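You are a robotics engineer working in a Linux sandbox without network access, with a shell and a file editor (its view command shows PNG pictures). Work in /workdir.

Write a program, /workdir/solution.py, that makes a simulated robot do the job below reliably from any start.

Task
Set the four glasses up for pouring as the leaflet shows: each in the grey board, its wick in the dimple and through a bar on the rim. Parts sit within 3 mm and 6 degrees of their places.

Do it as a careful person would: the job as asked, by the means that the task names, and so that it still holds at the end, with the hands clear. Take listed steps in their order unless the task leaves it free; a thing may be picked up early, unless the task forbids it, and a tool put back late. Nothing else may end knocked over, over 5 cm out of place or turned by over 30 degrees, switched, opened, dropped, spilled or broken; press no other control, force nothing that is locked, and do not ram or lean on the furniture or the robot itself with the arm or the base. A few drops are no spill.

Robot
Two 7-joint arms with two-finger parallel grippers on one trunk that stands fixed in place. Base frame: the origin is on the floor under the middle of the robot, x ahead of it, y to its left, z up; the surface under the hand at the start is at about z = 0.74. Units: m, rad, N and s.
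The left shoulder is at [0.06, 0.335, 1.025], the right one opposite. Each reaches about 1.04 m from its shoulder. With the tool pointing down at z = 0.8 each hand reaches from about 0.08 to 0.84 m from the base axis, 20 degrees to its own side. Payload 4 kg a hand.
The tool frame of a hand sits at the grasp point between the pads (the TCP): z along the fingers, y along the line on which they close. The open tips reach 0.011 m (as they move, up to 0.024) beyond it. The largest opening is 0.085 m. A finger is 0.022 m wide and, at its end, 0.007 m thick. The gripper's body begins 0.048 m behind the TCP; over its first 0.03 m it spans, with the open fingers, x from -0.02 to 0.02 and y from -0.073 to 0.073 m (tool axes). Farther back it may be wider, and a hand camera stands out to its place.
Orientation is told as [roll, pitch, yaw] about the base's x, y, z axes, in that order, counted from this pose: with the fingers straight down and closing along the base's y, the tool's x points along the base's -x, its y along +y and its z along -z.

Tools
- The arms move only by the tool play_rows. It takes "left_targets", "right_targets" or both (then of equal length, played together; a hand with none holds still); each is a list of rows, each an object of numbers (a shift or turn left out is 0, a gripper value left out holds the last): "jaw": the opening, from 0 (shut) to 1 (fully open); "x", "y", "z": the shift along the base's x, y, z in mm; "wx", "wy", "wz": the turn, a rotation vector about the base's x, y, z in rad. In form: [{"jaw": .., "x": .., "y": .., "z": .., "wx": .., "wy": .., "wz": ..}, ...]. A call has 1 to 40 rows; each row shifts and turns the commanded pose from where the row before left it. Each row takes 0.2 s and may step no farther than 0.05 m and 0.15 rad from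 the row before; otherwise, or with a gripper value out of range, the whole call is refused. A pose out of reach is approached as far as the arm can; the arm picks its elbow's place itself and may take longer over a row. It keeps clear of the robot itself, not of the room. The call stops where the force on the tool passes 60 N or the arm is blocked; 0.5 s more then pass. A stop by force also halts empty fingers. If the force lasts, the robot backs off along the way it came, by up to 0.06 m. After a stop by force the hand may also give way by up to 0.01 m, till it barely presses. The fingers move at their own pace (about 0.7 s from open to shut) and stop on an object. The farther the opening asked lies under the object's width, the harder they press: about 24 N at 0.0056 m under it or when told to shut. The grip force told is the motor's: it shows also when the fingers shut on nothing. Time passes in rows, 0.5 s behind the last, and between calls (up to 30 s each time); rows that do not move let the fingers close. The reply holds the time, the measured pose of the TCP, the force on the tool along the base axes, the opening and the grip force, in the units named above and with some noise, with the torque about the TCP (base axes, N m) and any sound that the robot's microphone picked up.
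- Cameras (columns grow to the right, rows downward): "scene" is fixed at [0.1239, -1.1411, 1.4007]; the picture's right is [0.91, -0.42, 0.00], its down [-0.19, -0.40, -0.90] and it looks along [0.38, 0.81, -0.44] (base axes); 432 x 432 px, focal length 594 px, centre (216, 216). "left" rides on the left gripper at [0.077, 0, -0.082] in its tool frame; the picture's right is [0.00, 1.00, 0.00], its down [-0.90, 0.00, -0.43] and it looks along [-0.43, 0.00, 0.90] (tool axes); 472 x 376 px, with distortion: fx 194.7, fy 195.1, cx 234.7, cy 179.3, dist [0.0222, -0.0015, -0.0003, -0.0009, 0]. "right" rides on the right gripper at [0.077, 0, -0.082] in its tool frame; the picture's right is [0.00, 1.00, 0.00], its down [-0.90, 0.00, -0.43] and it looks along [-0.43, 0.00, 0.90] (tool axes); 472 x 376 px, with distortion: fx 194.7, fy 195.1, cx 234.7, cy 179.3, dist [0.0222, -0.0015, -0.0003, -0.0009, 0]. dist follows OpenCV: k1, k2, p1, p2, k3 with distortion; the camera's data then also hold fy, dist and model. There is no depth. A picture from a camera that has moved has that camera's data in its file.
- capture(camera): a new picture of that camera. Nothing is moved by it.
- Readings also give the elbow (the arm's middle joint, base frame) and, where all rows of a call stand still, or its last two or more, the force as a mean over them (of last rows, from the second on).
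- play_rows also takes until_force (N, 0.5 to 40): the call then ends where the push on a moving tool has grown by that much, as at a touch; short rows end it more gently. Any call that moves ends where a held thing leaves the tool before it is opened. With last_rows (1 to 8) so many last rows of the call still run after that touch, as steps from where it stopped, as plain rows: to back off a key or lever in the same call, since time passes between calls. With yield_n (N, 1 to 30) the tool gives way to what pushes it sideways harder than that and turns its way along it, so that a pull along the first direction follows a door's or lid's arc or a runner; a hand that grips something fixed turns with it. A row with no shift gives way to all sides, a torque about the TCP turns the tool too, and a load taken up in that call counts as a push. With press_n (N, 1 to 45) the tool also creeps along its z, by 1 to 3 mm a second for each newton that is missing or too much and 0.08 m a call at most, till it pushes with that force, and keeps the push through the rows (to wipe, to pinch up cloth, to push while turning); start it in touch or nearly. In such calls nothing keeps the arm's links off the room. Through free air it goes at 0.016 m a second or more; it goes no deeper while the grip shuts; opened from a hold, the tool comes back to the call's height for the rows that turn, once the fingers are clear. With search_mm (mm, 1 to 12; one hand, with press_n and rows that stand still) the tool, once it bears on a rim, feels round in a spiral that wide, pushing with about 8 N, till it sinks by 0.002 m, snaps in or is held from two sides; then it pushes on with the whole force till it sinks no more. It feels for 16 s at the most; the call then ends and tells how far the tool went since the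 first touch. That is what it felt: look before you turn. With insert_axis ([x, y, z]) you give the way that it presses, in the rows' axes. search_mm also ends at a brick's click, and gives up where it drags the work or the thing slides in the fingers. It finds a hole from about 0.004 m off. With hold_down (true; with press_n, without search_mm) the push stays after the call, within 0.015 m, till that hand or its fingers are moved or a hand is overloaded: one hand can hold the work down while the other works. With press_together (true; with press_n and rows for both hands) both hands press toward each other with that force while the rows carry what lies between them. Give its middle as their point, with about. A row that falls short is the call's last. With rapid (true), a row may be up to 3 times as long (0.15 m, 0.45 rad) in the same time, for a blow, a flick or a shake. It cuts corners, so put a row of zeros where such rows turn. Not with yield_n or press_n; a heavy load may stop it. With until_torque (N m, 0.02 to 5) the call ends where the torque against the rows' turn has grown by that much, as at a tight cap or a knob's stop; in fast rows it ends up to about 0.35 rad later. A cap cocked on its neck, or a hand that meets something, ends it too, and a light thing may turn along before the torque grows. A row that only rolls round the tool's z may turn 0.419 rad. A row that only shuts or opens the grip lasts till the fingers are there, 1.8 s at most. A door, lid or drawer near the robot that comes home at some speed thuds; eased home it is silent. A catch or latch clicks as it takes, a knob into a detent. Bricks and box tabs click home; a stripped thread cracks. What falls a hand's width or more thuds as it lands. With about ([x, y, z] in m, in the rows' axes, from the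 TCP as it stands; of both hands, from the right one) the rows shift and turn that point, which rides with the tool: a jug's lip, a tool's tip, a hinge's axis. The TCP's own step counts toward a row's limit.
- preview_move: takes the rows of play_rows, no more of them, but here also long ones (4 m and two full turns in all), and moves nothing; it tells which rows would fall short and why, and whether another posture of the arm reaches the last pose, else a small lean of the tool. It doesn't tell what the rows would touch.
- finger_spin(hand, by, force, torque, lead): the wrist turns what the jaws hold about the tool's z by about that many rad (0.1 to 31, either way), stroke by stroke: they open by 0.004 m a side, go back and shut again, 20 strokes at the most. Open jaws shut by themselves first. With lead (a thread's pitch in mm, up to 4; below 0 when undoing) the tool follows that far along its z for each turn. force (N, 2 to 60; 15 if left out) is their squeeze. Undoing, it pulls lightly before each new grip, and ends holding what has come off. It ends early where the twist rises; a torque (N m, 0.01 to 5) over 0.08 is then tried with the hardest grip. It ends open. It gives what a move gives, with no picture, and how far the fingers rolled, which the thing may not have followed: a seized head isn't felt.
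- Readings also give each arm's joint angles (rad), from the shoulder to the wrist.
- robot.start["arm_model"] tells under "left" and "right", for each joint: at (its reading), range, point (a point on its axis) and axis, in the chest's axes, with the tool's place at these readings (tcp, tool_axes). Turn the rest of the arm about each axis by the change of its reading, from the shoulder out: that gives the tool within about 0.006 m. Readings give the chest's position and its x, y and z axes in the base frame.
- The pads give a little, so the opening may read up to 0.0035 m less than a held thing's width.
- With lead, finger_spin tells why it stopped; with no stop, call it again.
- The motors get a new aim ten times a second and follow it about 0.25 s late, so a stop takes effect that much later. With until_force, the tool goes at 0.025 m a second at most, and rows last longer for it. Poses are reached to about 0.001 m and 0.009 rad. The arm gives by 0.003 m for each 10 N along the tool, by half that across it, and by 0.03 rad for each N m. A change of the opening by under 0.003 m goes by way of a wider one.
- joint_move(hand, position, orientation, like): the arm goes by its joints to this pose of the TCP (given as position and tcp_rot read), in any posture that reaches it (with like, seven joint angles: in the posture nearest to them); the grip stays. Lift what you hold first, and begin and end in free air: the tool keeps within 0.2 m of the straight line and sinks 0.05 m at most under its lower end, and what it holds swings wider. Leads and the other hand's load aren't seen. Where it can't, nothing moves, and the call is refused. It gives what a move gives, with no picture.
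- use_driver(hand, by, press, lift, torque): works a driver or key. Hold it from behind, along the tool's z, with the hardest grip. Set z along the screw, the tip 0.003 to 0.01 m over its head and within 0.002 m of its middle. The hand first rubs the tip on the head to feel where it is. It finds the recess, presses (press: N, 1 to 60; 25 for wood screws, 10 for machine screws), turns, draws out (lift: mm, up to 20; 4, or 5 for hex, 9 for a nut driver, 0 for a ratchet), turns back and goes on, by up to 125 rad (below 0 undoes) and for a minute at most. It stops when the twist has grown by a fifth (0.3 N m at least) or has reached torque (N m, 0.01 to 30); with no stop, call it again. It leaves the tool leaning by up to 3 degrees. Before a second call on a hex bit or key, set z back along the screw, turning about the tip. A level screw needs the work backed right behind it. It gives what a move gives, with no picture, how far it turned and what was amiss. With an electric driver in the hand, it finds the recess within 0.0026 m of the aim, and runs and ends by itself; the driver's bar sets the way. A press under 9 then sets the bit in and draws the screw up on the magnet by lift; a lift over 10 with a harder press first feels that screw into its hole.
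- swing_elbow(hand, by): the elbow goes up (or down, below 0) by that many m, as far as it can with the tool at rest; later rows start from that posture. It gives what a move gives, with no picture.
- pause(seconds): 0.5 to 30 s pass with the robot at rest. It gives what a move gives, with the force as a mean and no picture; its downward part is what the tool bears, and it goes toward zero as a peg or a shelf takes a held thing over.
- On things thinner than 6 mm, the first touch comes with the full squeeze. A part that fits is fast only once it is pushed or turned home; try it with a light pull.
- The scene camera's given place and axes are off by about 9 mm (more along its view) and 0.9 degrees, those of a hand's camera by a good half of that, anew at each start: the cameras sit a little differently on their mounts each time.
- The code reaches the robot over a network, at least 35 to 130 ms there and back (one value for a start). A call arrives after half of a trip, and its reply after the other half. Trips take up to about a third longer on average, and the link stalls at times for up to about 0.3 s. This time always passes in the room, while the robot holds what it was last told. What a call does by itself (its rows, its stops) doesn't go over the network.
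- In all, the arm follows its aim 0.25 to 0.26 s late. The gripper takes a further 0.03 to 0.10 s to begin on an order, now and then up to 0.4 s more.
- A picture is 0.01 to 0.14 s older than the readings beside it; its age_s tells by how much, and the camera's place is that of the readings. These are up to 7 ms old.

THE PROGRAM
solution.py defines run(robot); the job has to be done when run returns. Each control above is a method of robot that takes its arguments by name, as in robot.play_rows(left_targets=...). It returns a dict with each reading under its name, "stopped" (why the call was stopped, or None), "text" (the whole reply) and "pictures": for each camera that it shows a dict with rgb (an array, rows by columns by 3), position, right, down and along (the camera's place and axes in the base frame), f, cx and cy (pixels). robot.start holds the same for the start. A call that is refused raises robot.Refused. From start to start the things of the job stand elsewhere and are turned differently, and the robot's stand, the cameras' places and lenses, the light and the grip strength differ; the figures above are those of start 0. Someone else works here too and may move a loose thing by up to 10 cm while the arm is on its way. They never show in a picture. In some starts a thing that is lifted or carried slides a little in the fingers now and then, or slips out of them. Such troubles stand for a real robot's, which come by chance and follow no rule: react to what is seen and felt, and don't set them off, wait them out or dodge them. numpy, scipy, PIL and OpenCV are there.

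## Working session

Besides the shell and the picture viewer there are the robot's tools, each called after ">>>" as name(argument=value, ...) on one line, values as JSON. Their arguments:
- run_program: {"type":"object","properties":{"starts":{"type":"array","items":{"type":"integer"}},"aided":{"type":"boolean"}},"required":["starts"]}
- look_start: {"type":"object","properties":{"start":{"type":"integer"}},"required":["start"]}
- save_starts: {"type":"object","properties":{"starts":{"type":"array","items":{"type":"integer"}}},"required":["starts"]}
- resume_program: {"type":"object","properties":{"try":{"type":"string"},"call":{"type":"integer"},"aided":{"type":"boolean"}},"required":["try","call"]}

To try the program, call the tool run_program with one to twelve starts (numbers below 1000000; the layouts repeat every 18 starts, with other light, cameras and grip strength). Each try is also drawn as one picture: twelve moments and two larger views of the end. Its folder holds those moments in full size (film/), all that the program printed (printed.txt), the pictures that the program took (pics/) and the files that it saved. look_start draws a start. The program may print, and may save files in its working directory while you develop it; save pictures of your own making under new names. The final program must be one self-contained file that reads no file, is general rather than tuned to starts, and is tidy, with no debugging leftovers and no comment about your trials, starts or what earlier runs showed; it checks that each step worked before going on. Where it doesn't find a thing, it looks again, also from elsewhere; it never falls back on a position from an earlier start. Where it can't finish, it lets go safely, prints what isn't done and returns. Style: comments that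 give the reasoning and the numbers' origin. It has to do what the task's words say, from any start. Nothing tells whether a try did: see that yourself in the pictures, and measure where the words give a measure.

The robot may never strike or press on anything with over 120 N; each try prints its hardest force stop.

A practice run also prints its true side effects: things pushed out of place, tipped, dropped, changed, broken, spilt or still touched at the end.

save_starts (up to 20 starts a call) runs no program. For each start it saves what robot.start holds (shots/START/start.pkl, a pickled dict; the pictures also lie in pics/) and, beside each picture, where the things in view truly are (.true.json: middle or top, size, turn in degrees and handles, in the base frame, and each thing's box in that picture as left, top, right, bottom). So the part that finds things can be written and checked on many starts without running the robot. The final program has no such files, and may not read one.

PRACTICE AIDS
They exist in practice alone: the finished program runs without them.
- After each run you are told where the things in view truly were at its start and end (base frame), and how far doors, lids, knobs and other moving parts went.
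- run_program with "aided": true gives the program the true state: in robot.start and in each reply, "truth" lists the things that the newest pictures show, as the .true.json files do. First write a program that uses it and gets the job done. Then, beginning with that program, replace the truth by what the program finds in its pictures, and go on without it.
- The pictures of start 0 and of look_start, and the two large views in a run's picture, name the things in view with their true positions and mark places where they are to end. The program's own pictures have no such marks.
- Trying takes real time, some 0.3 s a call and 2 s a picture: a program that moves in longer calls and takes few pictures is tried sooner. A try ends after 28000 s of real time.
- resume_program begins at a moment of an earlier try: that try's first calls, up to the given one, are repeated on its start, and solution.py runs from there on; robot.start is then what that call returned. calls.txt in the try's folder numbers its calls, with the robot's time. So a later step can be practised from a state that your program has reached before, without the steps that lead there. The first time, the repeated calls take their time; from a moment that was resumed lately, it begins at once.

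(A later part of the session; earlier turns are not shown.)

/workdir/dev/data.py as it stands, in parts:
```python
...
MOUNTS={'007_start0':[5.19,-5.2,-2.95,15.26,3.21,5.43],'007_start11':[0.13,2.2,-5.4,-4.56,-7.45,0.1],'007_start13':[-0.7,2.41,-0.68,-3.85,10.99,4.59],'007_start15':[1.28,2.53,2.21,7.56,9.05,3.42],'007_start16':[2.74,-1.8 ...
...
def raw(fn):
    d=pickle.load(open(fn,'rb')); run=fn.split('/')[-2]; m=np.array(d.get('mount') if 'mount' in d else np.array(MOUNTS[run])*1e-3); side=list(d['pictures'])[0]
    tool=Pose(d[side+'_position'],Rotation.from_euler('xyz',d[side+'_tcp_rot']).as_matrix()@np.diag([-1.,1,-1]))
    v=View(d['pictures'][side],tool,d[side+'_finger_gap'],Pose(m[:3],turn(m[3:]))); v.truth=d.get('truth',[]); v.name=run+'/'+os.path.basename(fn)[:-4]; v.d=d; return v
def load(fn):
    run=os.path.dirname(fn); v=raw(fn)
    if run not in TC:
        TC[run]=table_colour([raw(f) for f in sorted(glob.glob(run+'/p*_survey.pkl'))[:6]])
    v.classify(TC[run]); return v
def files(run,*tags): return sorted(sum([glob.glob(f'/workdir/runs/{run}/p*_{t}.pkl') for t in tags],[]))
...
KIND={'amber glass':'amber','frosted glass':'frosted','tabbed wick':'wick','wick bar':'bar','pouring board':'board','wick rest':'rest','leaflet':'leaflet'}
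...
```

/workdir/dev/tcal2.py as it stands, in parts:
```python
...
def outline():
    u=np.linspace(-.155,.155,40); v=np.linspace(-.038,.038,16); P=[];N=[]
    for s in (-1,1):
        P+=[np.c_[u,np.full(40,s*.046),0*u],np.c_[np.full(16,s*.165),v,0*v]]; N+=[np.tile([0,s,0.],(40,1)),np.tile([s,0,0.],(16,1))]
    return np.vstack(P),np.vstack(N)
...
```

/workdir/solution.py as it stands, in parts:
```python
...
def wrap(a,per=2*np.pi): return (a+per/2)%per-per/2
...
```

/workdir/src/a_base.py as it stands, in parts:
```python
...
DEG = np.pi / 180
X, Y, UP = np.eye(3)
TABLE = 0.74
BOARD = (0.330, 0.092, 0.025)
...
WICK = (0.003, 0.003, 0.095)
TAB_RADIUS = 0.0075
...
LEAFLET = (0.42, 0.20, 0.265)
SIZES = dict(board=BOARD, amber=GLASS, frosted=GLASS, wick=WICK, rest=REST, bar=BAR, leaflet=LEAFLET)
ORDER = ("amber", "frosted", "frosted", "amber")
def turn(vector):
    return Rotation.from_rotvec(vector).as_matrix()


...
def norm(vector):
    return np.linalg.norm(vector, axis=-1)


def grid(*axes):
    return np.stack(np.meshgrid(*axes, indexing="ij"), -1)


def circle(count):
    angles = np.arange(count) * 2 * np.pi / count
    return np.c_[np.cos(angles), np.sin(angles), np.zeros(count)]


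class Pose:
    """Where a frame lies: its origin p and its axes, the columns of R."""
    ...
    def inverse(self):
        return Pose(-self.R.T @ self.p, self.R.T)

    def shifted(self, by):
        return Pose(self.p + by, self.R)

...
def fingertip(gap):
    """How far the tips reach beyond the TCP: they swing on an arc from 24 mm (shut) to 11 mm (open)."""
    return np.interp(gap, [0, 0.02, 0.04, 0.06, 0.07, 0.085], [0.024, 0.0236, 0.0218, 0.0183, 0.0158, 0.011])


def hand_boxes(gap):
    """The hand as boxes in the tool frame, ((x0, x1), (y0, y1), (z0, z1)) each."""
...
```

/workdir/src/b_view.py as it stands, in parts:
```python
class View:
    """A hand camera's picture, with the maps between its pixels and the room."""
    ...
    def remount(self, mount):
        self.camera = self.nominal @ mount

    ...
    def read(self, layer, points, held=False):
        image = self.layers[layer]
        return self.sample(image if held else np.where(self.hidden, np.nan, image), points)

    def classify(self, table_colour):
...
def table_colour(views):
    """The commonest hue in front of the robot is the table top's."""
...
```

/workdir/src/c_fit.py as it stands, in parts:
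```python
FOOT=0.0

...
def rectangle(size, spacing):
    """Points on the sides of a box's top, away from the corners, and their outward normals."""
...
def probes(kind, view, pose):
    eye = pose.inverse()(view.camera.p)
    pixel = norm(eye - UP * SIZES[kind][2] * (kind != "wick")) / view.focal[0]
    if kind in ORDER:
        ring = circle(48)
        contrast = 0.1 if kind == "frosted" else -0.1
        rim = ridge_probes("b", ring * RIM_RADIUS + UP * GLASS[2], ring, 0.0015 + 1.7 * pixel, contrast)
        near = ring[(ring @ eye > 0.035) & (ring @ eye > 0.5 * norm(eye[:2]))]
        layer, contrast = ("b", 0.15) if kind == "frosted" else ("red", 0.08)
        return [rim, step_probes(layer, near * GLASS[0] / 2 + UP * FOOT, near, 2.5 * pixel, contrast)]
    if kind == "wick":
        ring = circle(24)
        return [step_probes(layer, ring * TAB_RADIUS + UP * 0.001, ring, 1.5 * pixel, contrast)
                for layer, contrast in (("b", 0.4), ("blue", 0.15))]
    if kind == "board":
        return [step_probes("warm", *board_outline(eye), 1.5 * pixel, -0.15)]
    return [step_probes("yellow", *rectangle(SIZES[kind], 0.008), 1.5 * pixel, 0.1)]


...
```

```bash
cd /workdir; python3 - <<'E'
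import pickle
for i in range(18):
    d=pickle.load(open(f'shots/{i}/start.pkl','rb')); print(i,d['chest position'],d['arm_model']['right']['point'][1],d['right_position'],d['right_tcp_rot'],d['left_position'],d['left_tcp_rot']) if i%4==0 else None
E
sed -i 's/^FOOT=0.0$//; s/ + UP \* FOOT//' src/c_fit.py
cat >> src/c_fit.py <<'E'


def stem_probes(kind, view, pose):
    pixel = norm(pose(UP * 0.06) - view.camera.p) / view.focal[0]
    axis = np.linspace(0.025, WICK[2] - 0.003, 18)[:, None] * UP
    spots = np.stack([axis] + [axis + side * (0.0015 + 1.8 * pixel) for side in circle(6)])
    return [("yellow", spots, np.array([6, -1, -1, -1, -1, -1, -1]) / 6 / 0.05)]


def calibrate(views, board):
    """The camera's true seat on the hand and the board's pose, from the board's outline in many views."""
    points, normals = rectangle(BOARD, 0.008)
    points = points - UP * 0.001

    def poses(state):
        return Pose(state[:3], turn(state[3:6])), board @ Pose([*state[6:8], 0], turn(UP * state[8]))

    def edges(view, pose, reach):
        offsets = np.linspace(-reach, reach, 41)
        spots, outward = pose(points), normals @ pose.R.T
        profiles = view.read("warm", spots[:, None] + offsets[:, None] * outward[:, None])
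        slopes = ndimage.gaussian_filter1d(profiles, 0.0006 * 20 / reach, order=1, axis=1)
        usable = np.isfinite(slopes).all(1) & (((view.camera.p - spots) * outward).sum(1) < 0)
        slopes = np.nan_to_num(slopes)
        peak = np.maximum(slopes - 0.6 * slopes.max(1, keepdims=True), 0) + 1e-12
        found = spots + outward * (peak @ offsets / peak.sum(1))[:, None]
        usable &= view.read("board", found - outward * 0.005) > 0.5
        usable &= view.read("table", found + outward * 0.005) > 0.5
        return usable, view.camera.inverse()(found[usable])

    def misses(state, sightings):
        mount, pose = poses(state)
        errors = []
        for view, (usable, rays) in zip(views, sightings):
            camera = pose.inverse() @ view.nominal @ mount
            way = rays @ camera.R.T
            hits = camera.p + way * ((points[0, 2] - camera.p[2]) / way[:, 2])[:, None]
            errors.append(((hits - points[usable]) * normals[usable]).sum(1) / norm(rays) * view.focal[0])
        return np.concatenate(errors)

    state = np.zeros(9)
    for reach in (0.02, 0.008, 0.005, 0.005):
        for view in views:
            view.remount(poses(state)[0])
        sightings = [edges(view, poses(state)[1], reach) for view in views]
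        if sum(len(rays) for _, rays in sightings) < 150:
            raise Trouble("too little of the board's outline shows")
        result = optimize.least_squares(misses, state, args=(sightings,), loss="soft_l1", f_scale=0.2, x_scale=1e-3)
        state = result.x
    if np.median(abs(result.fun)) > 0.5:
        raise Trouble("the views of the board do not agree")
    return poses(state)
E
cat >> src/a_base.py <<'E'


def box_points(box, spacing=0.008):
    axes = [np.linspace(low, high, int(np.ceil((high - low) / spacing)) + 1) for low, high in box]
    points = grid(*axes).reshape(-1, 3)
    return points[np.isclose(points[:, :, None], box).any(2).sum(1) >= 2]


class Trouble(Exception):
    """A step did not go as planned."""


class Thing:
    """A part on the table. Its frame lies in the middle of its foot, z up and x along its length."""

    def __init__(self, kind, pose):
        self.kind, self.pose, self.size = kind, pose, np.array(SIZES[kind])

    @property
    def middle(self):
        return self.pose(UP * self.size[2] / 2)

    def pieces(self):
        """The part as convex pieces, each a cloud of points in its frame."""
        length, width, height = self.size
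        if self.kind in ORDER:
            return [np.vstack([circle(20) * width / 2 + UP * z for z in np.linspace(0, height, 5)])]
        if self.kind == "wick":
            stem = [circle(4) * 0.002 + UP * z for z in np.linspace(0, height, 9)]
            return [circle(8) * TAB_RADIUS] + [np.vstack(pair) for pair in zip(stem, stem[1:])]
        if self.kind == "leaflet":
            return [grid([-length / 2, length / 2], [(z - 0.01) * np.tan(25 * DEG) - width / 2, width / 2], [z]).reshape(-1, 3)
                    for z in np.arange(0.01, height + 0.01, 0.01)]
        return [box_points(((-length / 2, length / 2), (-width / 2, width / 2), (0, height)))]
E
cat > src/d_map.py <<'E'


CELL = 0.002
CELLS = grid(np.arange(0.30, 1.10, CELL), np.arange(-0.72, 0.38, CELL), [0])[:, :, 0]


def cell_of(points):
    index = np.round((points[..., :2] - CELLS[0, 0, :2]) / CELL).astype(np.int32)
    return np.clip(index, 0, np.array(CELLS.shape[:2], np.int32) - 1)


def mosaic(views, layer, height):
    """A layer seen from straight above, for things at that height. Steep views count most."""
    points = CELLS + UP * height
    total, weights = np.zeros((2, *points.shape[:2]))
    for view in views:
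        values = view.read(layer, points)
        weight = ((view.camera.p[2] - height) / norm(points - view.camera.p)) ** 10 * np.isfinite(values)
        total += weight * np.nan_to_num(values)
        weights += weight
    return (total / (weights + 1e-9)).astype(np.float32)


def bare_table(views):
    """Where any view sees the table top itself."""
    bare = np.max([np.nan_to_num(view.read("table", CELLS + UP * TABLE)) for view in views], 0)
    return cv2.medianBlur(bare.astype(np.float32), 3)


def outside(u, v, kind):
    """How far a point of the top view lies outside the part's outline."""
    length, width, _ = SIZES[kind]
    return np.hypot(u, v) - width / 2 if kind in ORDER else np.maximum(abs(u) - length / 2, abs(v) - width / 2)


def matches(image, bare, kind, yaws, least):
    """Poses, best first, where the image is high inside the part's outline, low round it, and the table shows."""
    half = int((np.hypot(*SIZES[kind][:2]) / 2 + 0.016) / CELL)
    offsets = grid(*[np.arange(-half, half + 1) * CELL] * 2)
    scores = []
    for yaw in yaws:
        u, v = np.moveaxis(offsets @ turn(UP * yaw)[:2, :2], -1, 0)
        distance = outside(u, v, kind)
        counted = v < 0.04 - LEAFLET[1] / 2 if kind == "leaflet" else True
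        inner, band = (distance < -0.001) & counted, (distance > 0.003) & (distance < 0.014) & counted
        score = cv2.filter2D(image, -1, inner / inner.sum() - band / band.sum(), borderType=cv2.BORDER_CONSTANT)
        scores.append(score * (cv2.filter2D(bare, -1, band / band.sum()) > 0.3))
    score, which = np.max(scores, 0), np.argmax(scores, 0)
    found = []
    while score.max() > least:
        cell = np.unravel_index(score.argmax(), score.shape)
        found.append((Pose(CELLS[cell] + UP * TABLE, turn(UP * yaws[which[cell]])), score[cell]))
        local = found[-1][0].inverse()(CELLS)
        score[outside(local[..., 0], local[..., 1], kind) < 0.4 * SIZES[kind][1]] = 0
    return found


class Relief:
    """How high things stand over each cell of the table."""

    def __init__(self, things):
        pieces = [thing.pose(piece) for thing in things for piece in thing.pieces()]
        self.heights = np.full(CELLS.shape[:2], TABLE, np.float32)
        for piece in sorted(pieces, key=lambda piece: piece[:, 2].max()):
            hull = cv2.convexHull(np.ascontiguousarray(cell_of(piece)[:, ::-1]))
            cv2.fillConvexPoly(self.heights, hull, piece[:, 2].max())
        self.widened = {}

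    def lift(self, points, margin):
        """How far the points must rise to pass over everything within margin of them."""
        if margin not in self.widened:
            disc = cv2.getStructuringElement(cv2.MORPH_ELLIPSE, (2 * round(margin / CELL) + 1,) * 2)
            self.widened[margin] = cv2.dilate(self.heights, disc)
        cells = cell_of(points)
        return (self.widened[margin][cells[..., 0], cells[..., 1]] - points[..., 2]).max(-1)
E
export OMP_NUM_THREADS=1; cat > dev/tsurv.py <<'E'
import sys,time; sys.path.insert(0,'dev')
from data import *
import data
runs=sys.argv[1:] or MOUNTS
for run in runs:
    V=[load(f) for f in files(run,'survey')][:6]; t0=time.time(); T={}
    for v in V:
        for t in v.truth: T[(t['name'],*np.round(t['centre'],2))]=t
    bare=bare_table(V); out=run[4:]
    for kind,layer,h,yaws in (('board','board',.765,np.arange(-180,0,3)),('rest','wood',.753,np.arange(-180,0,4)),('bar','wood',.755,np.arange(0,180,7.5)),('amber','amber',.775,[0]),('frosted','frosted',.775,[0]),('leaflet',None,0,np.arange(-135,-45,2))):
        im=mosaic(V,layer,h) if layer else (1-bare)*(1-mosaic(V,'board',.765))
        M=matches(im,bare,kind,np.array(yaws)*DEG,.25); ts=[t for t in T.values() if KIND.get(t['name'])==kind]; good=[];bad=[];err=[]
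        for P,s in M:
            d=[norm((t['centre']-P.p)[:2]) for t in ts]
            if d and min(d)<(.012 if kind!='leaflet' else .03): good.append(round(float(s),2)); err.append(min(d))
            else: bad.append((round(float(s),2),*P.p[:2].round(2).tolist()))
        out+=f'\n   {kind} {len(good)}/{len(ts)} {good} e={max(err+[0])*1e3:.0f} false {bad[:2]}'
    print(out.replace('\n  ',' |'),round(time.time()-t0,1))
E
python3 dev/tsurv.py
```

```text
0 [-0.0001, 0.0, 1.0248] [0.0586, -0.3352, 0.0] [0.5043, -0.2025, 0.9889] [0.0, 0.0, 0.0] [0.4287, 0.1664, 1.0561] [0.0, 0.0, 0.0]
4 [-0.0001, -0.0, 1.0247] [0.0576, -0.3348, 0.0] [0.4866, -0.2425, 1.0267] [0.0, -0.002, 0.0] [0.4991, 0.2154, 1.0309] [0.0, 0.0, 0.0]
8 [-0.0002, 0.0, 1.0248] [0.06, -0.3354, 0.0] [0.5223, -0.1503, 1.0128] [0.0, 0.0, 0.0] [0.4573, 0.2938, 1.0664] [0.0, 0.0, 0.0]
12 [0.0, -0.0001, 1.0247] [0.0591, -0.3353, 0.0] [0.5102, -0.1874, 1.0506] [0.0, 0.0, 0.0] [0.4128, 0.2025, 1.0835] [0.0, 0.0, 0.0]
16 [0.0, -0.0, 1.0248] [0.0589, -0.3353, 0.0] [0.5073, -0.195, 1.0526] [0.0, -0.002, -0.002] [0.4281, 0.1679, 1.0675] [0.0, 0.0, 0.0]
start0 | board 1/1 [0.95] e=3 false [(0.27, 0.73, -0.32), (0.25, 0.73, 0.08)] | rest 1/1 [0.71] e=1 false [(0.32, 0.6, -0.4), (0.27, 0.85, 0.31)] | bar 4/4 [0.93, 0.92, 0.86, 0.68] e=2 false [(0.49, 0.61, -0.18), (0.49, 0.58, -0.18)] | amber 2/2 [0.79, 0.76] e=10 false [] | frosted 2/2 [0.72, 0.64] e=3 false [(0.62, 0.91, -0.33), (0.6, 0.99, -0.34)] | leaflet 1/1 [0.96] e=6 false [(0.75, 0.4, 0.18), (0.74, 0.4, -0.51)] 4.7
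start11 | board 1/1 [0.95] e=4 false [(0.28, 0.95, 0.24), (0.26, 0.73, -0.42)] | rest 1/1 [0.74] e=0 false [(0.35, 0.57, 0.21), (0.33, 0.73, -0.5)] | bar 4/4 [0.98, 0.98, 0.98, 0.97] e=2 false [(0.57, 0.54, -0.22), (0.53, 0.55, -0.3)] | amber 2/2 [0.64, 0.62] e=6 false [] | frosted 2/2 [0.73, 0.73] e=2 false [(0.66, 0.86, -0.46), (0.52, 0.86, -0.41)] | leaflet 1/1 [0.92] e=5 false [(0.51, 1.1, 0.18), (0.34, 0.65, -0.17)] 4.6
start13 | board 1/1 [0.98] e=0 false [(0.28, 0.63, -0.37)] | rest 1/1 [0.75] e=1 false [(0.32, 0.49, -0.47), (0.28, 0.47, 0.26)] | bar 4/4 [0.98, 0.98, 0.98, 0.96] e=4 false [(0.59, 0.54, -0.26), (0.58, 0.52, -0.19)] | amber 2/2 [0.65, 0.58] e=5 false [] | frosted 1/2 [0.71] e=3 false [(0.56, 0.79, -0.4), (0.52, 0.38, -0.03)] | leaflet 1/1 [0.92] e=4 false [(0.51, 1.1, 0.2), (0.37, 0.59, -0.2)] 4.6
start15 | board 1/1 [0.98] e=0 false [(0.28, 0.58, -0.32), (0.27, 0.95, -0.06)] | rest 1/1 [0.67] e=2 false [(0.36, 0.44, -0.26), (0.28, 0.54, -0.46)] | bar 4/4 [0.98, 0.97, 0.96, 0.95] e=2 false [(0.62, 0.47, -0.17), (0.61, 0.48, -0.13)] | amber 2/2 [0.67, 0.57] e=11 false [] | frosted 2/2 [0.81, 0.71] e=7 false [(0.71, 0.34, 0.19), (0.7, 0.34, -0.03)] | leaflet 1/1 [0.89] e=6 false [(0.55, 1.1, 0.24), (0.44, 0.38, 0.17)] 4.9
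start16 | board 1/1 [0.98] e=2 false [(0.28, 0.68, -0.37)] | rest 1/1 [0.75] e=1 false [(0.3, 0.52, 0.26), (0.29, 0.79, -0.45)] | bar 4/4 [0.99, 0.98, 0.97, 0.96] e=1 false [(0.57, 0.58, -0.24), (0.56, 0.56, -0.23)] | amber 2/2 [0.57, 0.56] e=6 false [] | frosted 2/2 [0.77, 0.7] e=4 false [(0.7, 0.44, -0.0), (0.7, 0.44, -0.07)] | leaflet 1/1 [0.94] e=4 false [(0.71, 0.4, -0.07), (0.67, 0.4, -0.44)] 5.2
start6 | board 1/1 [0.95] e=2 false [(0.27, 0.73, -0.37)] | rest 1/1 [0.76] e=0 false [(0.34, 0.56, -0.35), (0.28, 0.57, -0.42)] | bar 4/4 [0.97, 0.95, 0.95, 0.93] e=2 false [(0.57, 0.6, -0.2), (0.52, 0.63, -0.2)] | amber 1/2 [0.63] e=7 false [(0.82, 0.9, 0.13)] | frosted 2/2 [0.77, 0.71] e=4 false [(0.62, 0.93, -0.43), (0.59, 0.96, -0.05)] | leaflet 1/1 [0.97] e=7 false [(0.75, 0.4, 0.18), (0.73, 0.4, -0.49)] 5.3
start1 | board 1/1 [0.98] e=0 false [(0.28, 0.63, -0.42), (0.25, 0.63, -0.01)] | rest 1/1 [0.74] e=0 false [(0.31, 0.49, -0.48), (0.3, 0.47, -0.43)] | bar 4/4 [0.95, 0.95, 0.92, 0.89] e=3 false [(0.54, 0.53, -0.26), (0.54, 0.52, -0.19)] | amber 2/2 [0.65, 0.61] e=6 false [] | frosted 2/2 [0.66, 0.64] e=11 false [(0.6, 0.84, -0.35), (0.58, 0.41, -0.11)] | leaflet 1/1 [0.93] e=5 false [(0.43, 0.45, 0.26), (0.39, 0.44, -0.11)] 4.5
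```

```bash
cd /workdir; python3 - <<'E'
s=open('src/d_map.py').read()
s=s.replace('''def matches(image, bare, kind, yaws, least):
    """Poses, best first, where the image is high inside the part's outline, low round it, and the table shows."""''','''def table_top(bare):
    """Each cell's distance from the table's edge, negative off the table."""
    patches, labels, stats, _ = cv2.connectedComponentsWithStats(cv2.erode((bare > 0.5).astype(np.uint8), None, iterations=3))
    if patches < 2:
        raise Trouble("the table does not show")
    hull = cv2.convexHull(cv2.findNonZero((labels == 1 + stats[1:, cv2.CC_STAT_AREA].argmax()).astype(np.uint8)))
    top = cv2.fillConvexPoly(np.zeros(bare.shape, np.uint8), hull, 1)
    return (ndimage.distance_transform_edt(top) - ndimage.distance_transform_edt(1 - top) + 3) * CELL


def matches(image, allowed, kind, yaws, least):
    """Poses on the allowed cells, best first, where the image is high inside the part's outline and low round it."""''')
s=s.replace('''        score = cv2.filter2D(image, -1, inner / inner.sum() - band / band.sum(), borderType=cv2.BORDER_CONSTANT)
        scores.append(score * (cv2.filter2D(bare, -1, band / band.sum()) > 0.3))
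    score, which = np.max(scores, 0), np.argmax(scores, 0)''','''        scores.append(cv2.filter2D(image, -1, inner / inner.sum() - band / band.sum(), borderType=cv2.BORDER_CONSTANT))
    score, which = np.max(scores, 0) * allowed, np.argmax(scores, 0)''')
s=s.replace('''    def lift(self, points, margin):
        """How far the points must rise to pass over everything within margin of them."""
        if margin not in self.widened:
            disc = cv2.getStructuringElement(cv2.MORPH_ELLIPSE, (2 * round(margin / CELL) + 1,) * 2)
            self.widened[margin] = cv2.dilate(self.heights, disc)
        cells = cell_of(points)
        return (self.widened[margin][cells[..., 0], cells[..., 1]] - points[..., 2]).max(-1)''','''    def within(self, margin):
        """The greatest height within margin of each cell."""
        if margin not in self.widened:
            disc = cv2.getStructuringElement(cv2.MORPH_ELLIPSE, (2 * round(margin / CELL) + 1,) * 2)
            self.widened[margin] = cv2.dilate(self.heights, disc)
        return self.widened[margin]

    def lift(self, points, margin):
        """How far the points must rise to pass over everything within margin of them."""
        cells = cell_of(points)
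        return (self.within(margin)[cells[..., 0], cells[..., 1]] - points[..., 2]).max(-1)''')
open('src/d_map.py','w').write(s)
E
cat > src/e_arm.py <<'E'


FLIP = np.diag([1.0, -1, -1])
SHOULDER = np.array([0.06, -0.335, 1.025])
WRIST = 0.3095
REACH = 0.722


def attitude(azimuth, lean, roll=0):
    """The tool's axes with its camera toward azimuth and its fingers leaning that way from straight down."""
    return Rotation.from_euler("ZXY", [azimuth, roll, -lean]).as_matrix() @ FLIP


def angles(R):
    """The inverse of attitude(). The azimuth is cut at -110 degrees, where the last joint's travel ends."""
    azimuth, roll, pitch = Rotation.from_matrix(R @ FLIP).as_euler("ZXY")
    return np.array([wrap(azimuth - 70 * DEG) + 70 * DEG, -pitch, roll])


def stretch(tool):
    return norm(tool(-UP * WRIST) - SHOULDER)


def course(start, end, step):
    """Poses that lead from start to end in steps of at most that length and 0.11 rad."""
    first, last = angles(start.R), angles(end.R)
    count = int(max(1, np.ceil(norm(end.p - start.p) / step), np.ceil(abs(last - first).sum() / 0.11)))
    return [Pose(start.p + (end.p - start.p) * share, attitude(*(first + (last - first) * share)))
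            for share in np.arange(1, count + 1) / count]


def hand_points(gap):
    return np.vstack([box_points(box, 0.007 if box[2][1] > -0.03 else 0.012) for box in hand_boxes(gap)])


HOME = Pose([0.46, -0.25, 1.03], attitude(0, 25 * DEG))
HOME_JOINTS = [0.35, 0.1, 0.0, 1.95, 0.15, 0.65, -0.35]


class Arm:
    """The right arm, which does all the work."""

    def __init__(self, robot):
        self.robot, self.mount, self.table_colour = robot, Pose(), None
        self.read(robot.start)

    def read(self, reply):
        turned = Rotation.from_euler("xyz", reply["right_tcp_rot"]).as_matrix()
        self.tool = Pose(reply["right_position"], turned @ np.diag([-1.0, 1, -1]))
        self.gap, self.joints = reply["right_finger_gap"], reply["right_joint angles"]
        self.reply = reply
        return reply.get("stopped")

    def move(self, *poses, step=0.035, gap=None, touch=None):
        """Goes through the poses. With touch (N) it ends at a contact, and tells whether there was one."""
        path = [self.tool]
        for pose in poses:
            path += course(path[-1], pose, step)
        rows = [dict(zip(("x", "y", "z", "wx", "wy", "wz"),
                         np.r_[(end.p - start.p) * 1000, Rotation.from_matrix(end.R @ start.R.T).as_rotvec()].tolist()))
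                for start, end in zip(path, path[1:])]
        if gap is not None:
            rows[0]["jaw"] = gap / 0.085
        options = dict(until_force=touch) if touch else {}
        for first in range(0, len(rows), 40):
            stopped = self.read(self.robot.play_rows(right_targets=rows[first:first + 40], **options))
            if stopped and not touch:
                raise Trouble(stopped)
            if stopped:
                return True
        return False

    def steer(self, point, target, tolerance):
        """Brings a point of the tool frame to target, in small moves that make up for the joints' play."""
        for _ in range(6):
            miss = target - self.tool(point)
            if norm(miss * [1, 1, 0.5]) < tolerance:
                return
            self.move(self.tool.shifted(miss))
        if norm(target - self.tool(point)) > 0.003:
            raise Trouble("the arm does not reach its place")

    def grip(self, gap):
        self.read(self.robot.play_rows(right_targets=[dict(jaw=gap / 0.085)]))

    def look(self):
        """A picture with the arm at rest."""
        for _ in range(4):
            before = self.tool
            self.read(self.robot.pause(seconds=0.5))
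            if norm(self.tool.p - before.p) < 0.001:
                break
        view = View(self.robot.capture(camera="right")["pictures"]["right"], self.tool, self.gap, self.mount)
        if self.table_colour is not None:
            view.classify(self.table_colour)
        return view

    def go_home(self):
        """Up and back, with the elbow high and the wrist in the middle of its travel."""
        rise = max(0, min(1.0 - self.tool.p[2], 0.12))
        self.move(self.tool.shifted(UP * rise), HOME)
        if norm(np.subtract(self.joints, HOME_JOINTS)) > 2 or norm(self.tool.p - HOME.p) > 0.01:
            rot = Rotation.from_matrix(HOME.R @ np.diag([-1.0, 1, -1])).as_euler("xyz")
            self.read(self.robot.joint_move(hand="right", position=HOME.p.tolist(), orientation=rot.tolist(), like=HOME_JOINTS))


def park_left(robot):
    shift = np.subtract([0.33, 0.45, 1.05], robot.start["left_position"]) * 1000
    count = int(norm(shift) / 35) + 1
    robot.play_rows(left_targets=[dict(zip("xyz", (shift / count).tolist()))] * count)
E
cat > src/f_job.py <<'E'


CAMERA = np.array([0.077, 0, -0.082])


class Grasp:
    def __init__(self, tool, width, opening):
        self.tool, self.width, self.opening = tool, width, opening


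def grasp_at(point, pad, azimuth, lean, width, opening):
    """The grasp that puts the tool's point pad on the part's point."""
    R = attitude(azimuth * DEG, lean * DEG)
    return Grasp(Pose(np.array(point) - R @ pad, R), width, opening)


def grasps(thing):
    if thing.kind in ORDER:
        return [grasp_at([0, 0, 0.044], [0, 0, 0.008], azimuth, lean, GLASS[0], 0.075)
                for azimuth in range(0, 360, 15) for lean in (15, 25, 35, 45, 55)]
    if thing.kind == "wick":
        return [grasp_at([0, 0, 0.081], [0.004, 0, 0.012], azimuth, 15, WICK[0], 0.03) for azimuth in range(0, 360, 15)]
    found = []
    for azimuth, lean in itertools.product((0, 90, 180, 270), (15, 25, 35)):
        width, behind, height = (BAR[0], 0.006, 0.004) if azimuth % 180 else (BAR[1], 0.009, 0.0065)
        corner = turn(UP * azimuth * DEG) @ [-behind, 0, height]
        found.append(grasp_at(corner, [-0.011, 0, fingertip(width)], azimuth, lean, width, width + 0.016))
    return found


def strain(tool, points, relief):
    """How awkward a pose of the hand is; infinite where it is out of reach or would touch something."""
    azimuth, lean, roll = angles(tool.R) / DEG
    if stretch(tool.shifted(UP * 0.06)) > REACH or not -100 < azimuth < 200 or abs(roll) > 30:
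        return np.inf
    for margin in (0.018, 0.012, 0.008, 0.004):
        if relief.lift(tool(points), margin) < -0.002:
            return (0.018 - margin) * 1000 + 0.03 * abs(azimuth) + 0.2 * abs(lean - 15) + 0.2 * abs(roll)
    return np.inf


class Slot:
    def __init__(self, along, kind):
        self.along, self.kind = along, kind
        self.glass = self.wick = self.bar = None


class Job:
    def __init__(self, robot):
        self.arm = Arm(robot)
        self.board = None
        self.fixtures, self.loose = [], []
        self.slots = [Slot(along, kind) for along, kind in zip(SOCKETS, ORDER)]
        self.held = self.in_hand = self.grasp = None

    def things(self, *but):
        placed = [thing for slot in self.slots for thing in (slot.glass, slot.wick, slot.bar) if thing]
        return [thing for thing in self.fixtures + self.loose + placed if thing not in but]

    def socket(self, slot):
        return self.board.pose @ Pose([-slot.along, 0, SOCKET_FLOOR])

    # Looking

    def look_from(self, eye, azimuth=0, lean=25):
        R = attitude(azimuth * DEG, lean * DEG)
        self.travel(Pose(eye - R @ CAMERA, R))
        return self.arm.look()

    def survey(self):
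        arm = self.arm
        arm.grip(0.085)
        arm.go_home()
        views = []
        for x, y in ((0.46, -0.45), (0.46, -0.19), (0.46, 0.07), (0.68, 0.06), (0.68, -0.19), (0.68, -0.45)):
            arm.move(Pose([x, y, HOME.p[2]], HOME.R))
            views.append(arm.look())
        if arm.table_colour is None:
            arm.table_colour = table_colour(views)
            for view in views:
                view.classify(arm.table_colour)
        first = self.board is None
        self.find_fixtures(views)
        if first:
            self.calibrate_camera(views)
            self.find_fixtures(views)
        self.board.pose, _ = fit(views, "board", self.board.pose, [0.008, 0.008, 0, 0, 0, 0.04])
        self.find_parts(views)

    def find_fixtures(self, views):
        bare, grey = bare_table(views), mosaic(views, "board", TABLE + BOARD[2])
        self.inland = table_top(bare)
        boards = matches(grey, self.inland > 0, "board", np.arange(-180, 0, 3) * DEG, 0.5)
        if not boards:
            raise Trouble("the board does not show")
        self.board = Thing("board", boards[0][0])
        leaflets = matches((1 - bare) * (1 - grey), CELLS[..., 0] > 0.6, "leaflet", np.arange(-136, -44, 2) * DEG, 0.7)
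        rests = matches(mosaic(views, "wood", TABLE + REST[2]), self.inland > 0, "rest", np.arange(-180, 0, 4) * DEG, 0.5)
        self.fixtures = [self.board] + [Thing("leaflet", pose) for pose, _ in leaflets[:1]]
        self.fixtures += [Thing("rest", fit(views, "rest", pose, [0.004, 0.004, 0, 0, 0, 0.05])[0]) for pose, _ in rests[:1]]

    def calibrate_camera(self, views):
        self.loose = []
        close = []
        for azimuth, lean, along, height in ((0, 20, 0, 0.24), (-60, 10, -0.06, 0.27), (0, 5, 0.04, 0.25), (80, 10, 0, 0.26), (120, -5, -0.04, 0.27), (40, 25, 0.05, 0.25)):
            eye, R = self.board.pose([-along, 0, height]), attitude(azimuth * DEG, lean * DEG)
            if stretch(Pose(eye - R @ CAMERA, R)) < REACH:
                close.append(self.look_from(eye, azimuth, lean))
        self.arm.mount, self.board.pose = calibrate(views + close, self.board.pose)
        for view in views:
            view.remount(self.arm.mount)

    def find_parts(self, views):
        taken = Relief(self.fixtures)
        self.loose = []
        for kind in ("amber", "frosted"):
            allowed = (self.inland > 0.01) & (taken.within(0.014) == np.float32(TABLE))
            for pose, score in matches(mosaic(views, kind, TABLE + 0.035), allowed, kind, [0], 0.35)[:3]:
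                near = sorted(views, key=lambda view: norm(view.camera.p - pose.p))[:3]
                pose, quality = fit(near, kind, pose, [0.015, 0.015, 0, 0, 0, 0])
                self.note("glass", kind, pose, score, quality)
                if quality > 0.25:
                    self.loose.append(Thing(kind, pose))
        allowed = (self.inland > -0.04) & (taken.within(0.004) == np.float32(TABLE))
        for pose, score in matches(mosaic(views, "wood", TABLE + BAR[2]), allowed, "bar", np.arange(0, 180, 7.5) * DEG, 0.5)[:4]:
            pose, quality = fit(views, "bar", pose, [0.004, 0.004, 0, 0, 0, 0.1])
            self.note("bar", "bar", pose, score, quality)
            self.loose.append(Thing("bar", pose))
        for rest in (thing for thing in self.fixtures if thing.kind == "rest"):
            for along in POCKETS:
                guess = Pose(rest.pose([-along, 0, POCKET_FLOOR]))
                near = sorted(views, key=lambda view: norm(view.camera.p - guess.p))[:2]
                pose, quality = fit(near, "wick", guess, [0.003, 0.003, 0, 0, 0, 0])
                self.note("wick", "wick", pose, 0, quality)
                if quality > 0.2:
                    self.loose.append(Thing("wick", pose))

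    def note(self, *args):
        pass

    def inspect(self, slot):
        """Finds out what stands in a socket."""
        socket = self.socket(slot)
        views = [self.look_from(socket.p + [0.03, side, 0.235], lean=15) for side in (0.045, -0.045)]
        pose, quality = fit(views, slot.kind, socket, [0.004, 0.004, 0, 0, 0, 0])
        self.note("inspect", slot.kind, pose, 0, quality)
        slot.glass = Thing(slot.kind, pose) if quality > 0.3 else None
        slot.wick = slot.bar = None
        if not slot.glass:
            return
        stem, quality = fit(views, "wick", Pose(pose(UP * DIMPLE_FLOOR)), [0, 0, 0, 0.45, 0.45, 0], model=stem_probes)
        self.note("inspect", "wick", stem, 0, quality)
        slot.wick = Thing("wick", stem) if quality > 0.3 else None
        seat, quality = fit(views, "bar", self.bar_seat(slot), [0.006, 0.006, 0, 0, 0, 0.2])
        self.note("inspect", "bar", seat, 0, quality)
        slot.bar = Thing("bar", seat) if quality > 0.4 else None

    def bar_seat(self, slot):
        return Pose(slot.glass.pose(UP * (GLASS[2] - BAR_FEET)), self.board.pose.R @ turn(UP * np.pi / 2))

    # Moving

    def travel(self, goal, gap=None):
        """Goes to goal, or to as low above it as is safe, on the way that keeps the load lowest."""
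        arm = self.arm
        relief, points = Relief(self.things(self.held)), hand_points(max(gap or 0, arm.gap))
        if self.held:
            points = np.vstack([points] + [self.in_hand(piece) for piece in self.held.pieces()])
        margin, headroom = (0.014, 0.008) if self.held else (0.02, 0.02)
        ways = []
        across = np.cross(UP, goal.p - arm.tool.p) / (norm((goal.p - arm.tool.p)[:2]) + 0.02)
        for share, aside in [(0.5, 0)] + list(itertools.product((0.3, 0.8), (-0.12, -0.06, 0.06, 0.12)) if self.held else []):
            first, last = angles(arm.tool.R), angles(goal.R)
            via = Pose(arm.tool.p + (goal.p - arm.tool.p) * share + across * aside, attitude(*(first + (last - first) * share)))
            way = [arm.tool] + course(arm.tool, via, 0.015) + course(via, goal, 0.015)
            heights = np.array([pose.p[2] + max(0, relief.lift(pose(points), margin) + headroom) for pose in way])
            heights = ndimage.maximum_filter1d(heights - [pose.p[2] for pose in way], 3) + [pose.p[2] for pose in way]
            heights = np.minimum(np.maximum.accumulate(heights), np.maximum.accumulate(heights[::-1])[::-1])
            way = [Pose([*pose.p[:2], height], pose.R) for pose, height in zip(way, heights)]
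            inland = min(self.inland[tuple(cell_of(pose.p))] for pose in way[1:-1])
            if aside == 0 or (inland > 0.02 and max(map(stretch, way)) < REACH):
                ways.append((heights.mean() + 0.2 * abs(aside), way))
        way = min(ways, key=lambda entry: entry[0])[1]
        arm.move(*way, gap=gap)
        if norm(arm.tool.p - way[-1].p) > 0.006:
            arm.move(way[-1])
            if norm(arm.tool.p - way[-1].p) > 0.008:
                raise Trouble("the arm fell short of its goal")
        self.check_hold()

    def check_hold(self):
        if self.held and not -0.0035 < self.arm.gap - self.grasp.width < 0.002 or self.held and self.arm.gap < 0.0015:
            self.held = None
            raise Trouble("the part has left the fingers")

    def plan(self, thing, goals, *beside):
        """The easiest pair of a grasp and a goal."""
        relief, best = Relief(self.things(thing, *beside)), (np.inf, None, None)
        shapes = {}
        options = []
        for grasp in grasps(thing):
            points = shapes.setdefault(grasp.width, hand_points(grasp.opening)) if grasp.width not in shapes else shapes[grasp.width]
            options.append((strain(thing.pose @ grasp.tool, points, relief), grasp))
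        for cost, grasp in sorted(options, key=lambda option: option[0]):
            if cost >= best[0]:
                break
            for goal in goals:
                total = cost + strain(goal @ grasp.tool, shapes[grasp.width], relief)
                if total < best[0]:
                    best = (total, grasp, goal)
        return best

    def refind(self, thing):
        """Measures a part anew from where the hand stands, and tells how far it has moved."""
        span = 0.008 if thing.kind == "wick" else 0.012
        pose, quality = fit([self.arm.look()], thing.kind, thing.pose, [span, span, 0, 0, 0, 0.2 * (thing.kind == "bar")])
        self.note("refind", thing.kind, pose, 0, quality)
        if quality < 0.4:
            raise Trouble(f"the {thing.kind} is not where it was")
        moved, thing.pose = norm(pose.p - thing.pose.p), pose
        return moved

    def pick(self, thing, grasp):
        arm = self.arm
        self.travel((thing.pose @ grasp.tool).shifted(UP * 0.06), gap=grasp.opening)
        if self.refind(thing) > 0.004 and self.refind(thing) > 0.0015:
            raise Trouble(f"the {thing.kind} is being moved")
        target = thing.pose @ grasp.tool
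        arm.move(Pose([*target.p[:2], arm.tool.p[2]], target.R))
        if arm.move(target.shifted(UP * 0.002), touch=5):
            raise Trouble("the fingers met something")
        if self.refind(thing) > 0.004:
            raise Trouble(f"the {thing.kind} is being moved")
        arm.steer(np.zeros(3), (thing.pose @ grasp.tool).p, 0.0006)
        arm.grip(0)
        self.held, self.grasp = thing, grasp
        planned = grasp.tool.inverse()
        self.in_hand = Pose(arm.tool.inverse()(thing.pose.p) * [1, 0, 1] + planned.p * Y, planned.R)
        self.check_hold()
        arm.move(arm.tool.shifted(UP * 0.012))
        self.check_hold()

    def carry(self, pose):
        self.travel(pose @ self.in_hand.inverse())

    def measure_held(self, view):
        kind = self.held.kind
        guess = view.tool @ self.in_hand
        if kind == "wick":
            pose, quality = fit([view], kind, guess, [0.008, 0.004, 0, 0, 0, 0], held=True)
        else:
            pose, quality = fit([view], kind, guess, [0.008, 0.001, 0.008, 0, 0, 0], held=True)
        self.note("held", kind, pose, norm(pose.p - guess.p), quality)
        if quality < 0.35:
            raise Trouble(f"the {kind} has shifted in the fingers")
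        self.in_hand = view.tool.inverse() @ pose

    def bring(self, pose, tolerance):
        """Brings the held part's foot to pose, straight from where it is."""
        self.arm.steer(self.in_hand.p, pose.p, tolerance)
        self.check_hold()

    def lower(self, height, force, step=0.003):
        """Lowers the held part till it touches, at most to 3 mm under height; tells how far above that it stands."""
        foot = self.arm.tool(self.in_hand.p)[2]
        self.arm.move(self.arm.tool.shifted(UP * (height - 0.003 - foot)), step=step, touch=force)
        self.check_hold()
        return self.arm.tool(self.in_hand.p)[2] - height

    def release(self, gap):
        arm = self.arm
        self.held.pose = arm.tool @ self.in_hand
        arm.grip(gap)
        thing, self.held = self.held, None
        arm.move(arm.tool.shifted(UP * 0.055))
        return thing

    def fetch(self, kind, goals, *beside):
        """Picks up the loose part of that kind that is easiest to bring to one of the goals; returns that goal."""
        plans = [(*self.plan(thing, goals, *beside), thing) for thing in self.loose if thing.kind == kind]
        if not plans:
            raise Trouble(f"no loose {kind} shows")
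        cost, grasp, goal, thing = min(plans, key=lambda plan: plan[0] + 10 * norm(plan[3].pose.p - goals[0].p))
        self.note("plan", kind, thing.pose, cost, 0)
        if grasp is None:
            raise Trouble(f"no {kind} can be reached")
        self.pick(thing, grasp)
        self.loose.remove(thing)
        return goal

    # The three steps

    def seat_glass(self, slot):
        socket = self.socket(slot)
        goal = self.fetch(slot.kind, [Pose(socket.p, turn(UP * yaw * DEG)) for yaw in range(0, 360, 15)])
        depth = BOARD[2] - SOCKET_FLOOR
        self.carry(goal.shifted(UP * (depth + 0.01)))
        for _ in range(4):
            view = self.arm.look()
            self.measure_held(view)
            pose, quality = fit([view], "board", self.board.pose, [0.006, 0.006, 0, 0, 0, 0.02])
            self.note("board", "board", pose, 0, quality)
            if quality < 0.2:
                raise Trouble("the board is not where it was")
            self.board.pose = pose
            socket = self.socket(slot)
            self.bring(socket.shifted(UP * (depth + 0.003)), 0.0005)
            left = self.lower(socket.p[2], 6)
            self.note("down", slot.kind, self.arm.tool @ self.in_hand, left, 0)
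            if left < 0.003:
                slot.glass = self.release(0.062)
                return
            self.bring(socket.shifted(UP * (depth + 0.008)), 0.002)
        raise Trouble("the glass does not enter its socket")

    def stand_wick(self, slot):
        dimple = slot.glass.pose(UP * DIMPLE_FLOOR)
        goal = self.fetch("wick", [Pose(dimple, turn(UP * yaw * DEG)) for yaw in range(0, 360, 15)])
        aside = self.board.pose.R @ X * 0.04 * np.sign(slot.along)
        self.carry(goal.shifted(aside + [-0.014, 0, 0.066]))
        view = self.arm.look()
        self.measure_held(view)
        self.locate_glass(slot, view)
        dimple = Pose(slot.glass.pose(UP * DIMPLE_FLOOR))
        self.arm.move(self.arm.tool.shifted((dimple.p - self.arm.tool(self.in_hand.p)) * [1, 1, 0]))
        self.arm.move(self.arm.tool.shifted(dimple.p + UP * 0.008 - self.arm.tool(self.in_hand.p)), touch=3)
        for shift in np.vstack([np.zeros(3), circle(6) * 0.0011]):
            self.bring(dimple.shifted(shift + UP * (DIMPLE_DEPTH + 0.0015)), 0.0003)
            left = self.lower(dimple.p[2], 2, step=0.001)
            self.note("down", "wick", self.arm.tool @ self.in_hand, left, 0)
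            if left < 0.0008:
                slot.wick = self.release(0.02)
                return
            self.arm.move(self.arm.tool.shifted(UP * 0.002))
        raise Trouble("the tab does not find the dimple")

    def locate_glass(self, slot, view):
        pose, quality = fit([view], slot.kind, slot.glass.pose, [0.005, 0.005, 0, 0, 0, 0])
        self.note("rim", slot.kind, pose, 0, quality)
        if quality < 0.3:
            raise Trouble("the glass is not where it was")
        slot.glass.pose = Pose([*pose.p[:2], TABLE + SOCKET_FLOOR])

    def lay_bar(self, slot):
        seat = self.bar_seat(slot)
        goal = self.fetch("bar", [seat, seat @ Pose(R=turn(UP * np.pi))], slot.wick, slot.glass)
        top = DIMPLE_FLOOR + WICK[2] - GLASS[2]
        aside = self.board.pose.R @ X * 0.03 * np.sign(slot.along)
        self.carry(goal.shifted(aside + UP * (top + 0.015)))
        view = self.arm.look()
        self.measure_held(view)
        self.locate_glass(slot, view)
        seat = self.bar_seat(slot)
        self.bring(seat.shifted(UP * (top + 0.015)), 0.002)
        self.bring(seat.shifted(UP * (top + 0.003)), 0.0005)
        for height in (0.025, 0.009):
            if self.arm.move(self.arm.tool.shifted(seat.p + UP * height - self.arm.tool(self.in_hand.p)), step=0.003, touch=2.5):
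                raise Trouble("the bar does not slide down the wick")
        self.bring(seat.shifted(UP * 0.008), 0.0005)
        left = self.lower(seat.p[2], 3, step=0.002)
        self.note("down", "bar", self.arm.tool @ self.in_hand, left, 0)
        if left > 0.0025:
            raise Trouble("the bar does not settle on the rim")
        slot.bar = self.release(self.grasp.width + 0.007)

    def next_step(self):
        for part, step in (("glass", self.seat_glass), ("wick", self.stand_wick), ("bar", self.lay_bar)):
            for slot in self.slots:
                if getattr(slot, part) is None:
                    return step, slot
        return None, None

    def work(self):
        known = False
        for _ in range(5):
            try:
                if not known:
                    self.survey()
                while True:
                    step, slot = self.next_step()
                    if step is None:
                        return
                    step(slot)
                    self.inspect(slot)
            except Trouble as trouble:
                print("Trouble:", trouble)
                self.note("trouble", str(trouble), self.arm.tool, 0, 0)
                if self.held:
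                    return
                self.arm.move(self.arm.tool.shifted(UP * 0.05))


def run(robot):
    park_left(robot)
    job = Job(robot)
    job.work()
    job.arm.go_home()
E
cat > dev/hooks.py <<'E'


# ---- development hooks ----
import pickle as _pk, time as _t
np.set_printoptions(precision=1, suppress=True, linewidth=200)
_S = dict(n=0, truth=[], tag='x', log=None, last={})
_KIND = {'amber glass': 'amber', 'frosted glass': 'frosted', 'tabbed wick': 'wick', 'wick bar': 'bar', 'pouring board': 'board', 'wick rest': 'rest', 'leaflet': 'leaflet'}
def _log(*a):
    if _S['log'] is None: _S['log'] = open('log.txt', 'w')
    print(*a, file=_S['log'], flush=True)
class _Robot:
    def __init__(s, r): s.r = r; s.start = r.start; s.Refused = r.Refused; s.o = r.start; s.calls = 0
    def __getattr__(s, name):
        def call(**k):
            import sys
            o = getattr(s.r, name)(**k); s.calls += 1
            if name == 'capture':
                fr = sys._getframe(1); arm = fr.f_locals.get('self'); fr = fr.f_back
                while fr.f_code.co_name in ('look_from', '<listcomp>', 'look'): fr = fr.f_back
                _S['n'] += 1; _S['truth'] = o.get('truth', [])
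                d = {**s.o, **o, 'mount': np.r_[arm.mount.p, Rotation.from_matrix(arm.mount.R).as_rotvec()]}; d.pop('arm_model', None)
                _pk.dump(d, open(f"p{_S['n']:03d}_{fr.f_code.co_name}.pkl", 'wb'))
                _log(f" pic {_S['n']} {fr.f_code.co_name} call {s.calls}")
            else:
                s.o = o
                if name != 'pause':
                    n = len(k.get('right_targets', []))
                    R = Rotation.from_euler('xyz', o['right_tcp_rot']).as_matrix() @ np.diag([-1., 1, -1])
                    _log(f"   #{s.calls} {name[:5]} n={n} t={o['time']} {np.array(o['right_position'])*1e3} {angles(R)/DEG} gap={o['right_finger_gap']*1e3:.1f} F={o['right_contact_force']} J={np.array(o['right_joint angles'])}", (o['stopped'] or '')[:110])
            return o
        return call
def _note(self, what, kind, pose, a, b):
    ts = [t for t in _S['truth'] if _KIND.get(t['name']) == kind]; e = ''
    if ts:
        mid = pose(UP * SIZES[kind][2] / 2); t = min(ts, key=lambda t: norm(t['centre'] - mid))
        e = f"err {(mid - t['centre'])*1e3} ttilt {t['tilt']} tz {t['foot_top_z'][0]}" + (f" dyaw {wrap(pose.yaw/DEG-t['yaw'],180):.1f}" if kind in ('bar', 'board') else '')
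    _log(f"N {what} {kind} {pose.p*1e3} tilt {pose.tilt/DEG:.1f} a={a:.4f} q={b:.2f}", e)
Job.note = _note
_run = run
def run(robot):
    t = _t.process_time()
    try: _run(_Robot(robot))
    finally: _log('cpu', _t.process_time() - t)
E
cat > build.sh <<'E'
#!/bin/bash
cd /workdir; cat src/*.py > solution.py; [ "$1" = dev ] && cat dev/hooks.py >> solution.py; python3 -m py_compile solution.py && wc -l solution.py
E
chmod +x build.sh; ./build.sh dev
```

```text
970 solution.py
```

>>> run_program(starts=[2,6], aided=true)

```text
start 2: the program ran to its end; ended at 483 s after 365 calls; force stops 0; side effects: vo bar is still touched; picture: runs/008_start2/film.png
truly, at the start (base frame, m): amber glass middle [0.728, -0.107, 0.769], turned -159.0 degrees; tabbed wick middle [0.457, -0.123, 0.795], turned -70.0 degrees; wick bar middle [0.629, -0.546, 0.747], turned -143.0 degrees; frosted glass middle [0.624, 0.078, 0.769], turned -116.0 degrees; tabbed wick middle [0.472, -0.162, 0.795], turned -70.0 degrees; wick bar middle [0.72, -0.487, 0.747], turned -131.0 degrees; frosted glass middle [0.467, -0.027, 0.769], turned 116.0 degrees; tabbed wick middle [0.486, -0.201, 0.795], turned -70.0 degrees; wick bar middle [0.53, -0.336, 0.747], turned -110.0 degrees; amber glass middle [0.526, 0.067, 0.769], turned -76.0 degrees; tabbed wick middle [0.501, -0.241, 0.795], turned -70.0 degrees; wick bar middle [0.601, -0.47, 0.747], turned 159.0 degrees; wick rest middle [0.479, -0.182, 0.746], turned -70.0 degrees; pouring board middle [0.63, -0.22, 0.752], turned -90.0 degrees; gift tray middle [0.602, 0.325, 0.755], turned -90.0 degrees; purple wax rose middle [0.82, 0.28, 0.759], turned -90.0 degrees
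truly, at the end (base frame, m): amber glass middle [0.629, -0.1, 0.781], turned -159.0 degrees; tabbed wick middle [0.63, -0.1, 0.804], turned -40.0 degrees; wick bar middle [0.467, -0.251, 1.005], turned -180.0 degrees; frosted glass middle [0.629, -0.26, 0.781], turned -71.0 degrees; tabbed wick middle [0.63, -0.18, 0.803], turned -39.0 degrees; wick bar middle [0.629, -0.18, 0.811], turned 180.0 degrees; frosted glass middle [0.629, -0.18, 0.781], turned 161.0 degrees; tabbed wick middle [0.629, -0.26, 0.803], turned -40.0 degrees; wick bar middle [0.53, -0.336, 0.747], turned -110.0 degrees; amber glass middle [0.63, -0.341, 0.781], turned -32.0 degrees; tabbed wick middle [0.63, -0.341, 0.803], turned -70.0 degrees; wick bar middle [0.629, -0.099, 0.811], turned 180.0 degrees; wick rest middle [0.479, -0.182, 0.746], turned -70.0 degrees; pouring board middle [0.63, -0.22, 0.752], turned -90.0 degrees; gift tray middle [0.602, 0.325, 0.755], turned -90.0 degrees
Trouble: the bar does not settle on the rim

start 6: the program ran to its end; ended at 168 s after 117 calls; force stops 0; side effects: vo glass is still touched; picture: runs/008_start6/film.png
truly, at the start (base frame, m): amber glass middle [0.569, 0.14, 0.769], turned -23.0 degrees; tabbed wick middle [0.62, -0.191, 0.795], turned -103.0 degrees; wick bar middle [0.729, -0.412, 0.747], turned 3.0 degrees; frosted glass middle [0.592, -0.028, 0.769], turned -52.0 degrees; tabbed wick middle [0.61, -0.232, 0.795], turned -103.0 degrees; wick bar middle [0.847, -0.346, 0.747], turned -78.0 degrees; frosted glass middle [0.69, 0.097, 0.769], turned 174.0 degrees; tabbed wick middle [0.601, -0.273, 0.795], turned -103.0 degrees; wick bar middle [0.61, -0.445, 0.747], turned 134.0 degrees; amber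 glass middle [0.886, 0.122, 0.769], turned -131.0 degrees; tabbed wick middle [0.592, -0.314, 0.795], turned -103.0 degrees; wick bar middle [0.53, -0.389, 0.747], turned -106.0 degrees; wick rest middle [0.606, -0.252, 0.746], turned -103.0 degrees; pouring board middle [0.73, -0.17, 0.752], turned -90.0 degrees; gift tray middle [0.702, 0.375, 0.755], turned -90.0 degrees
truly, at the end (base frame, m): amber glass middle [0.73, -0.049, 0.781], turned -23.0 degrees; tabbed wick middle [0.62, -0.191, 0.795], turned -103.0 degrees; wick bar middle [0.729, -0.412, 0.747], turned 3.0 degrees; frosted glass middle [0.731, -0.129, 0.781], turned -7.0 degrees; tabbed wick middle [0.61, -0.232, 0.795], turned -103.0 degrees; wick bar middle [0.847, -0.346, 0.747], turned -78.0 degrees; frosted glass middle [0.469, -0.25, 0.99], turned 179.0 degrees; tabbed wick middle [0.601, -0.273, 0.795], turned -103.0 degrees; wick bar middle [0.61, -0.445, 0.747], turned 134.0 degrees; amber glass middle [0.886, 0.122, 0.769], turned -131.0 degrees; tabbed wick middle [0.592, -0.314, 0.795], turned -103.0 degrees; wick bar middle [0.53, -0.389, 0.747], turned -106.0 degrees; wick rest middle [0.606, -0.252, 0.746], turned -103.0 degrees; pouring board middle [0.73, -0.17, 0.752], turned -90.0 degrees
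Trouble: the frosted has shifted in the fingers
```

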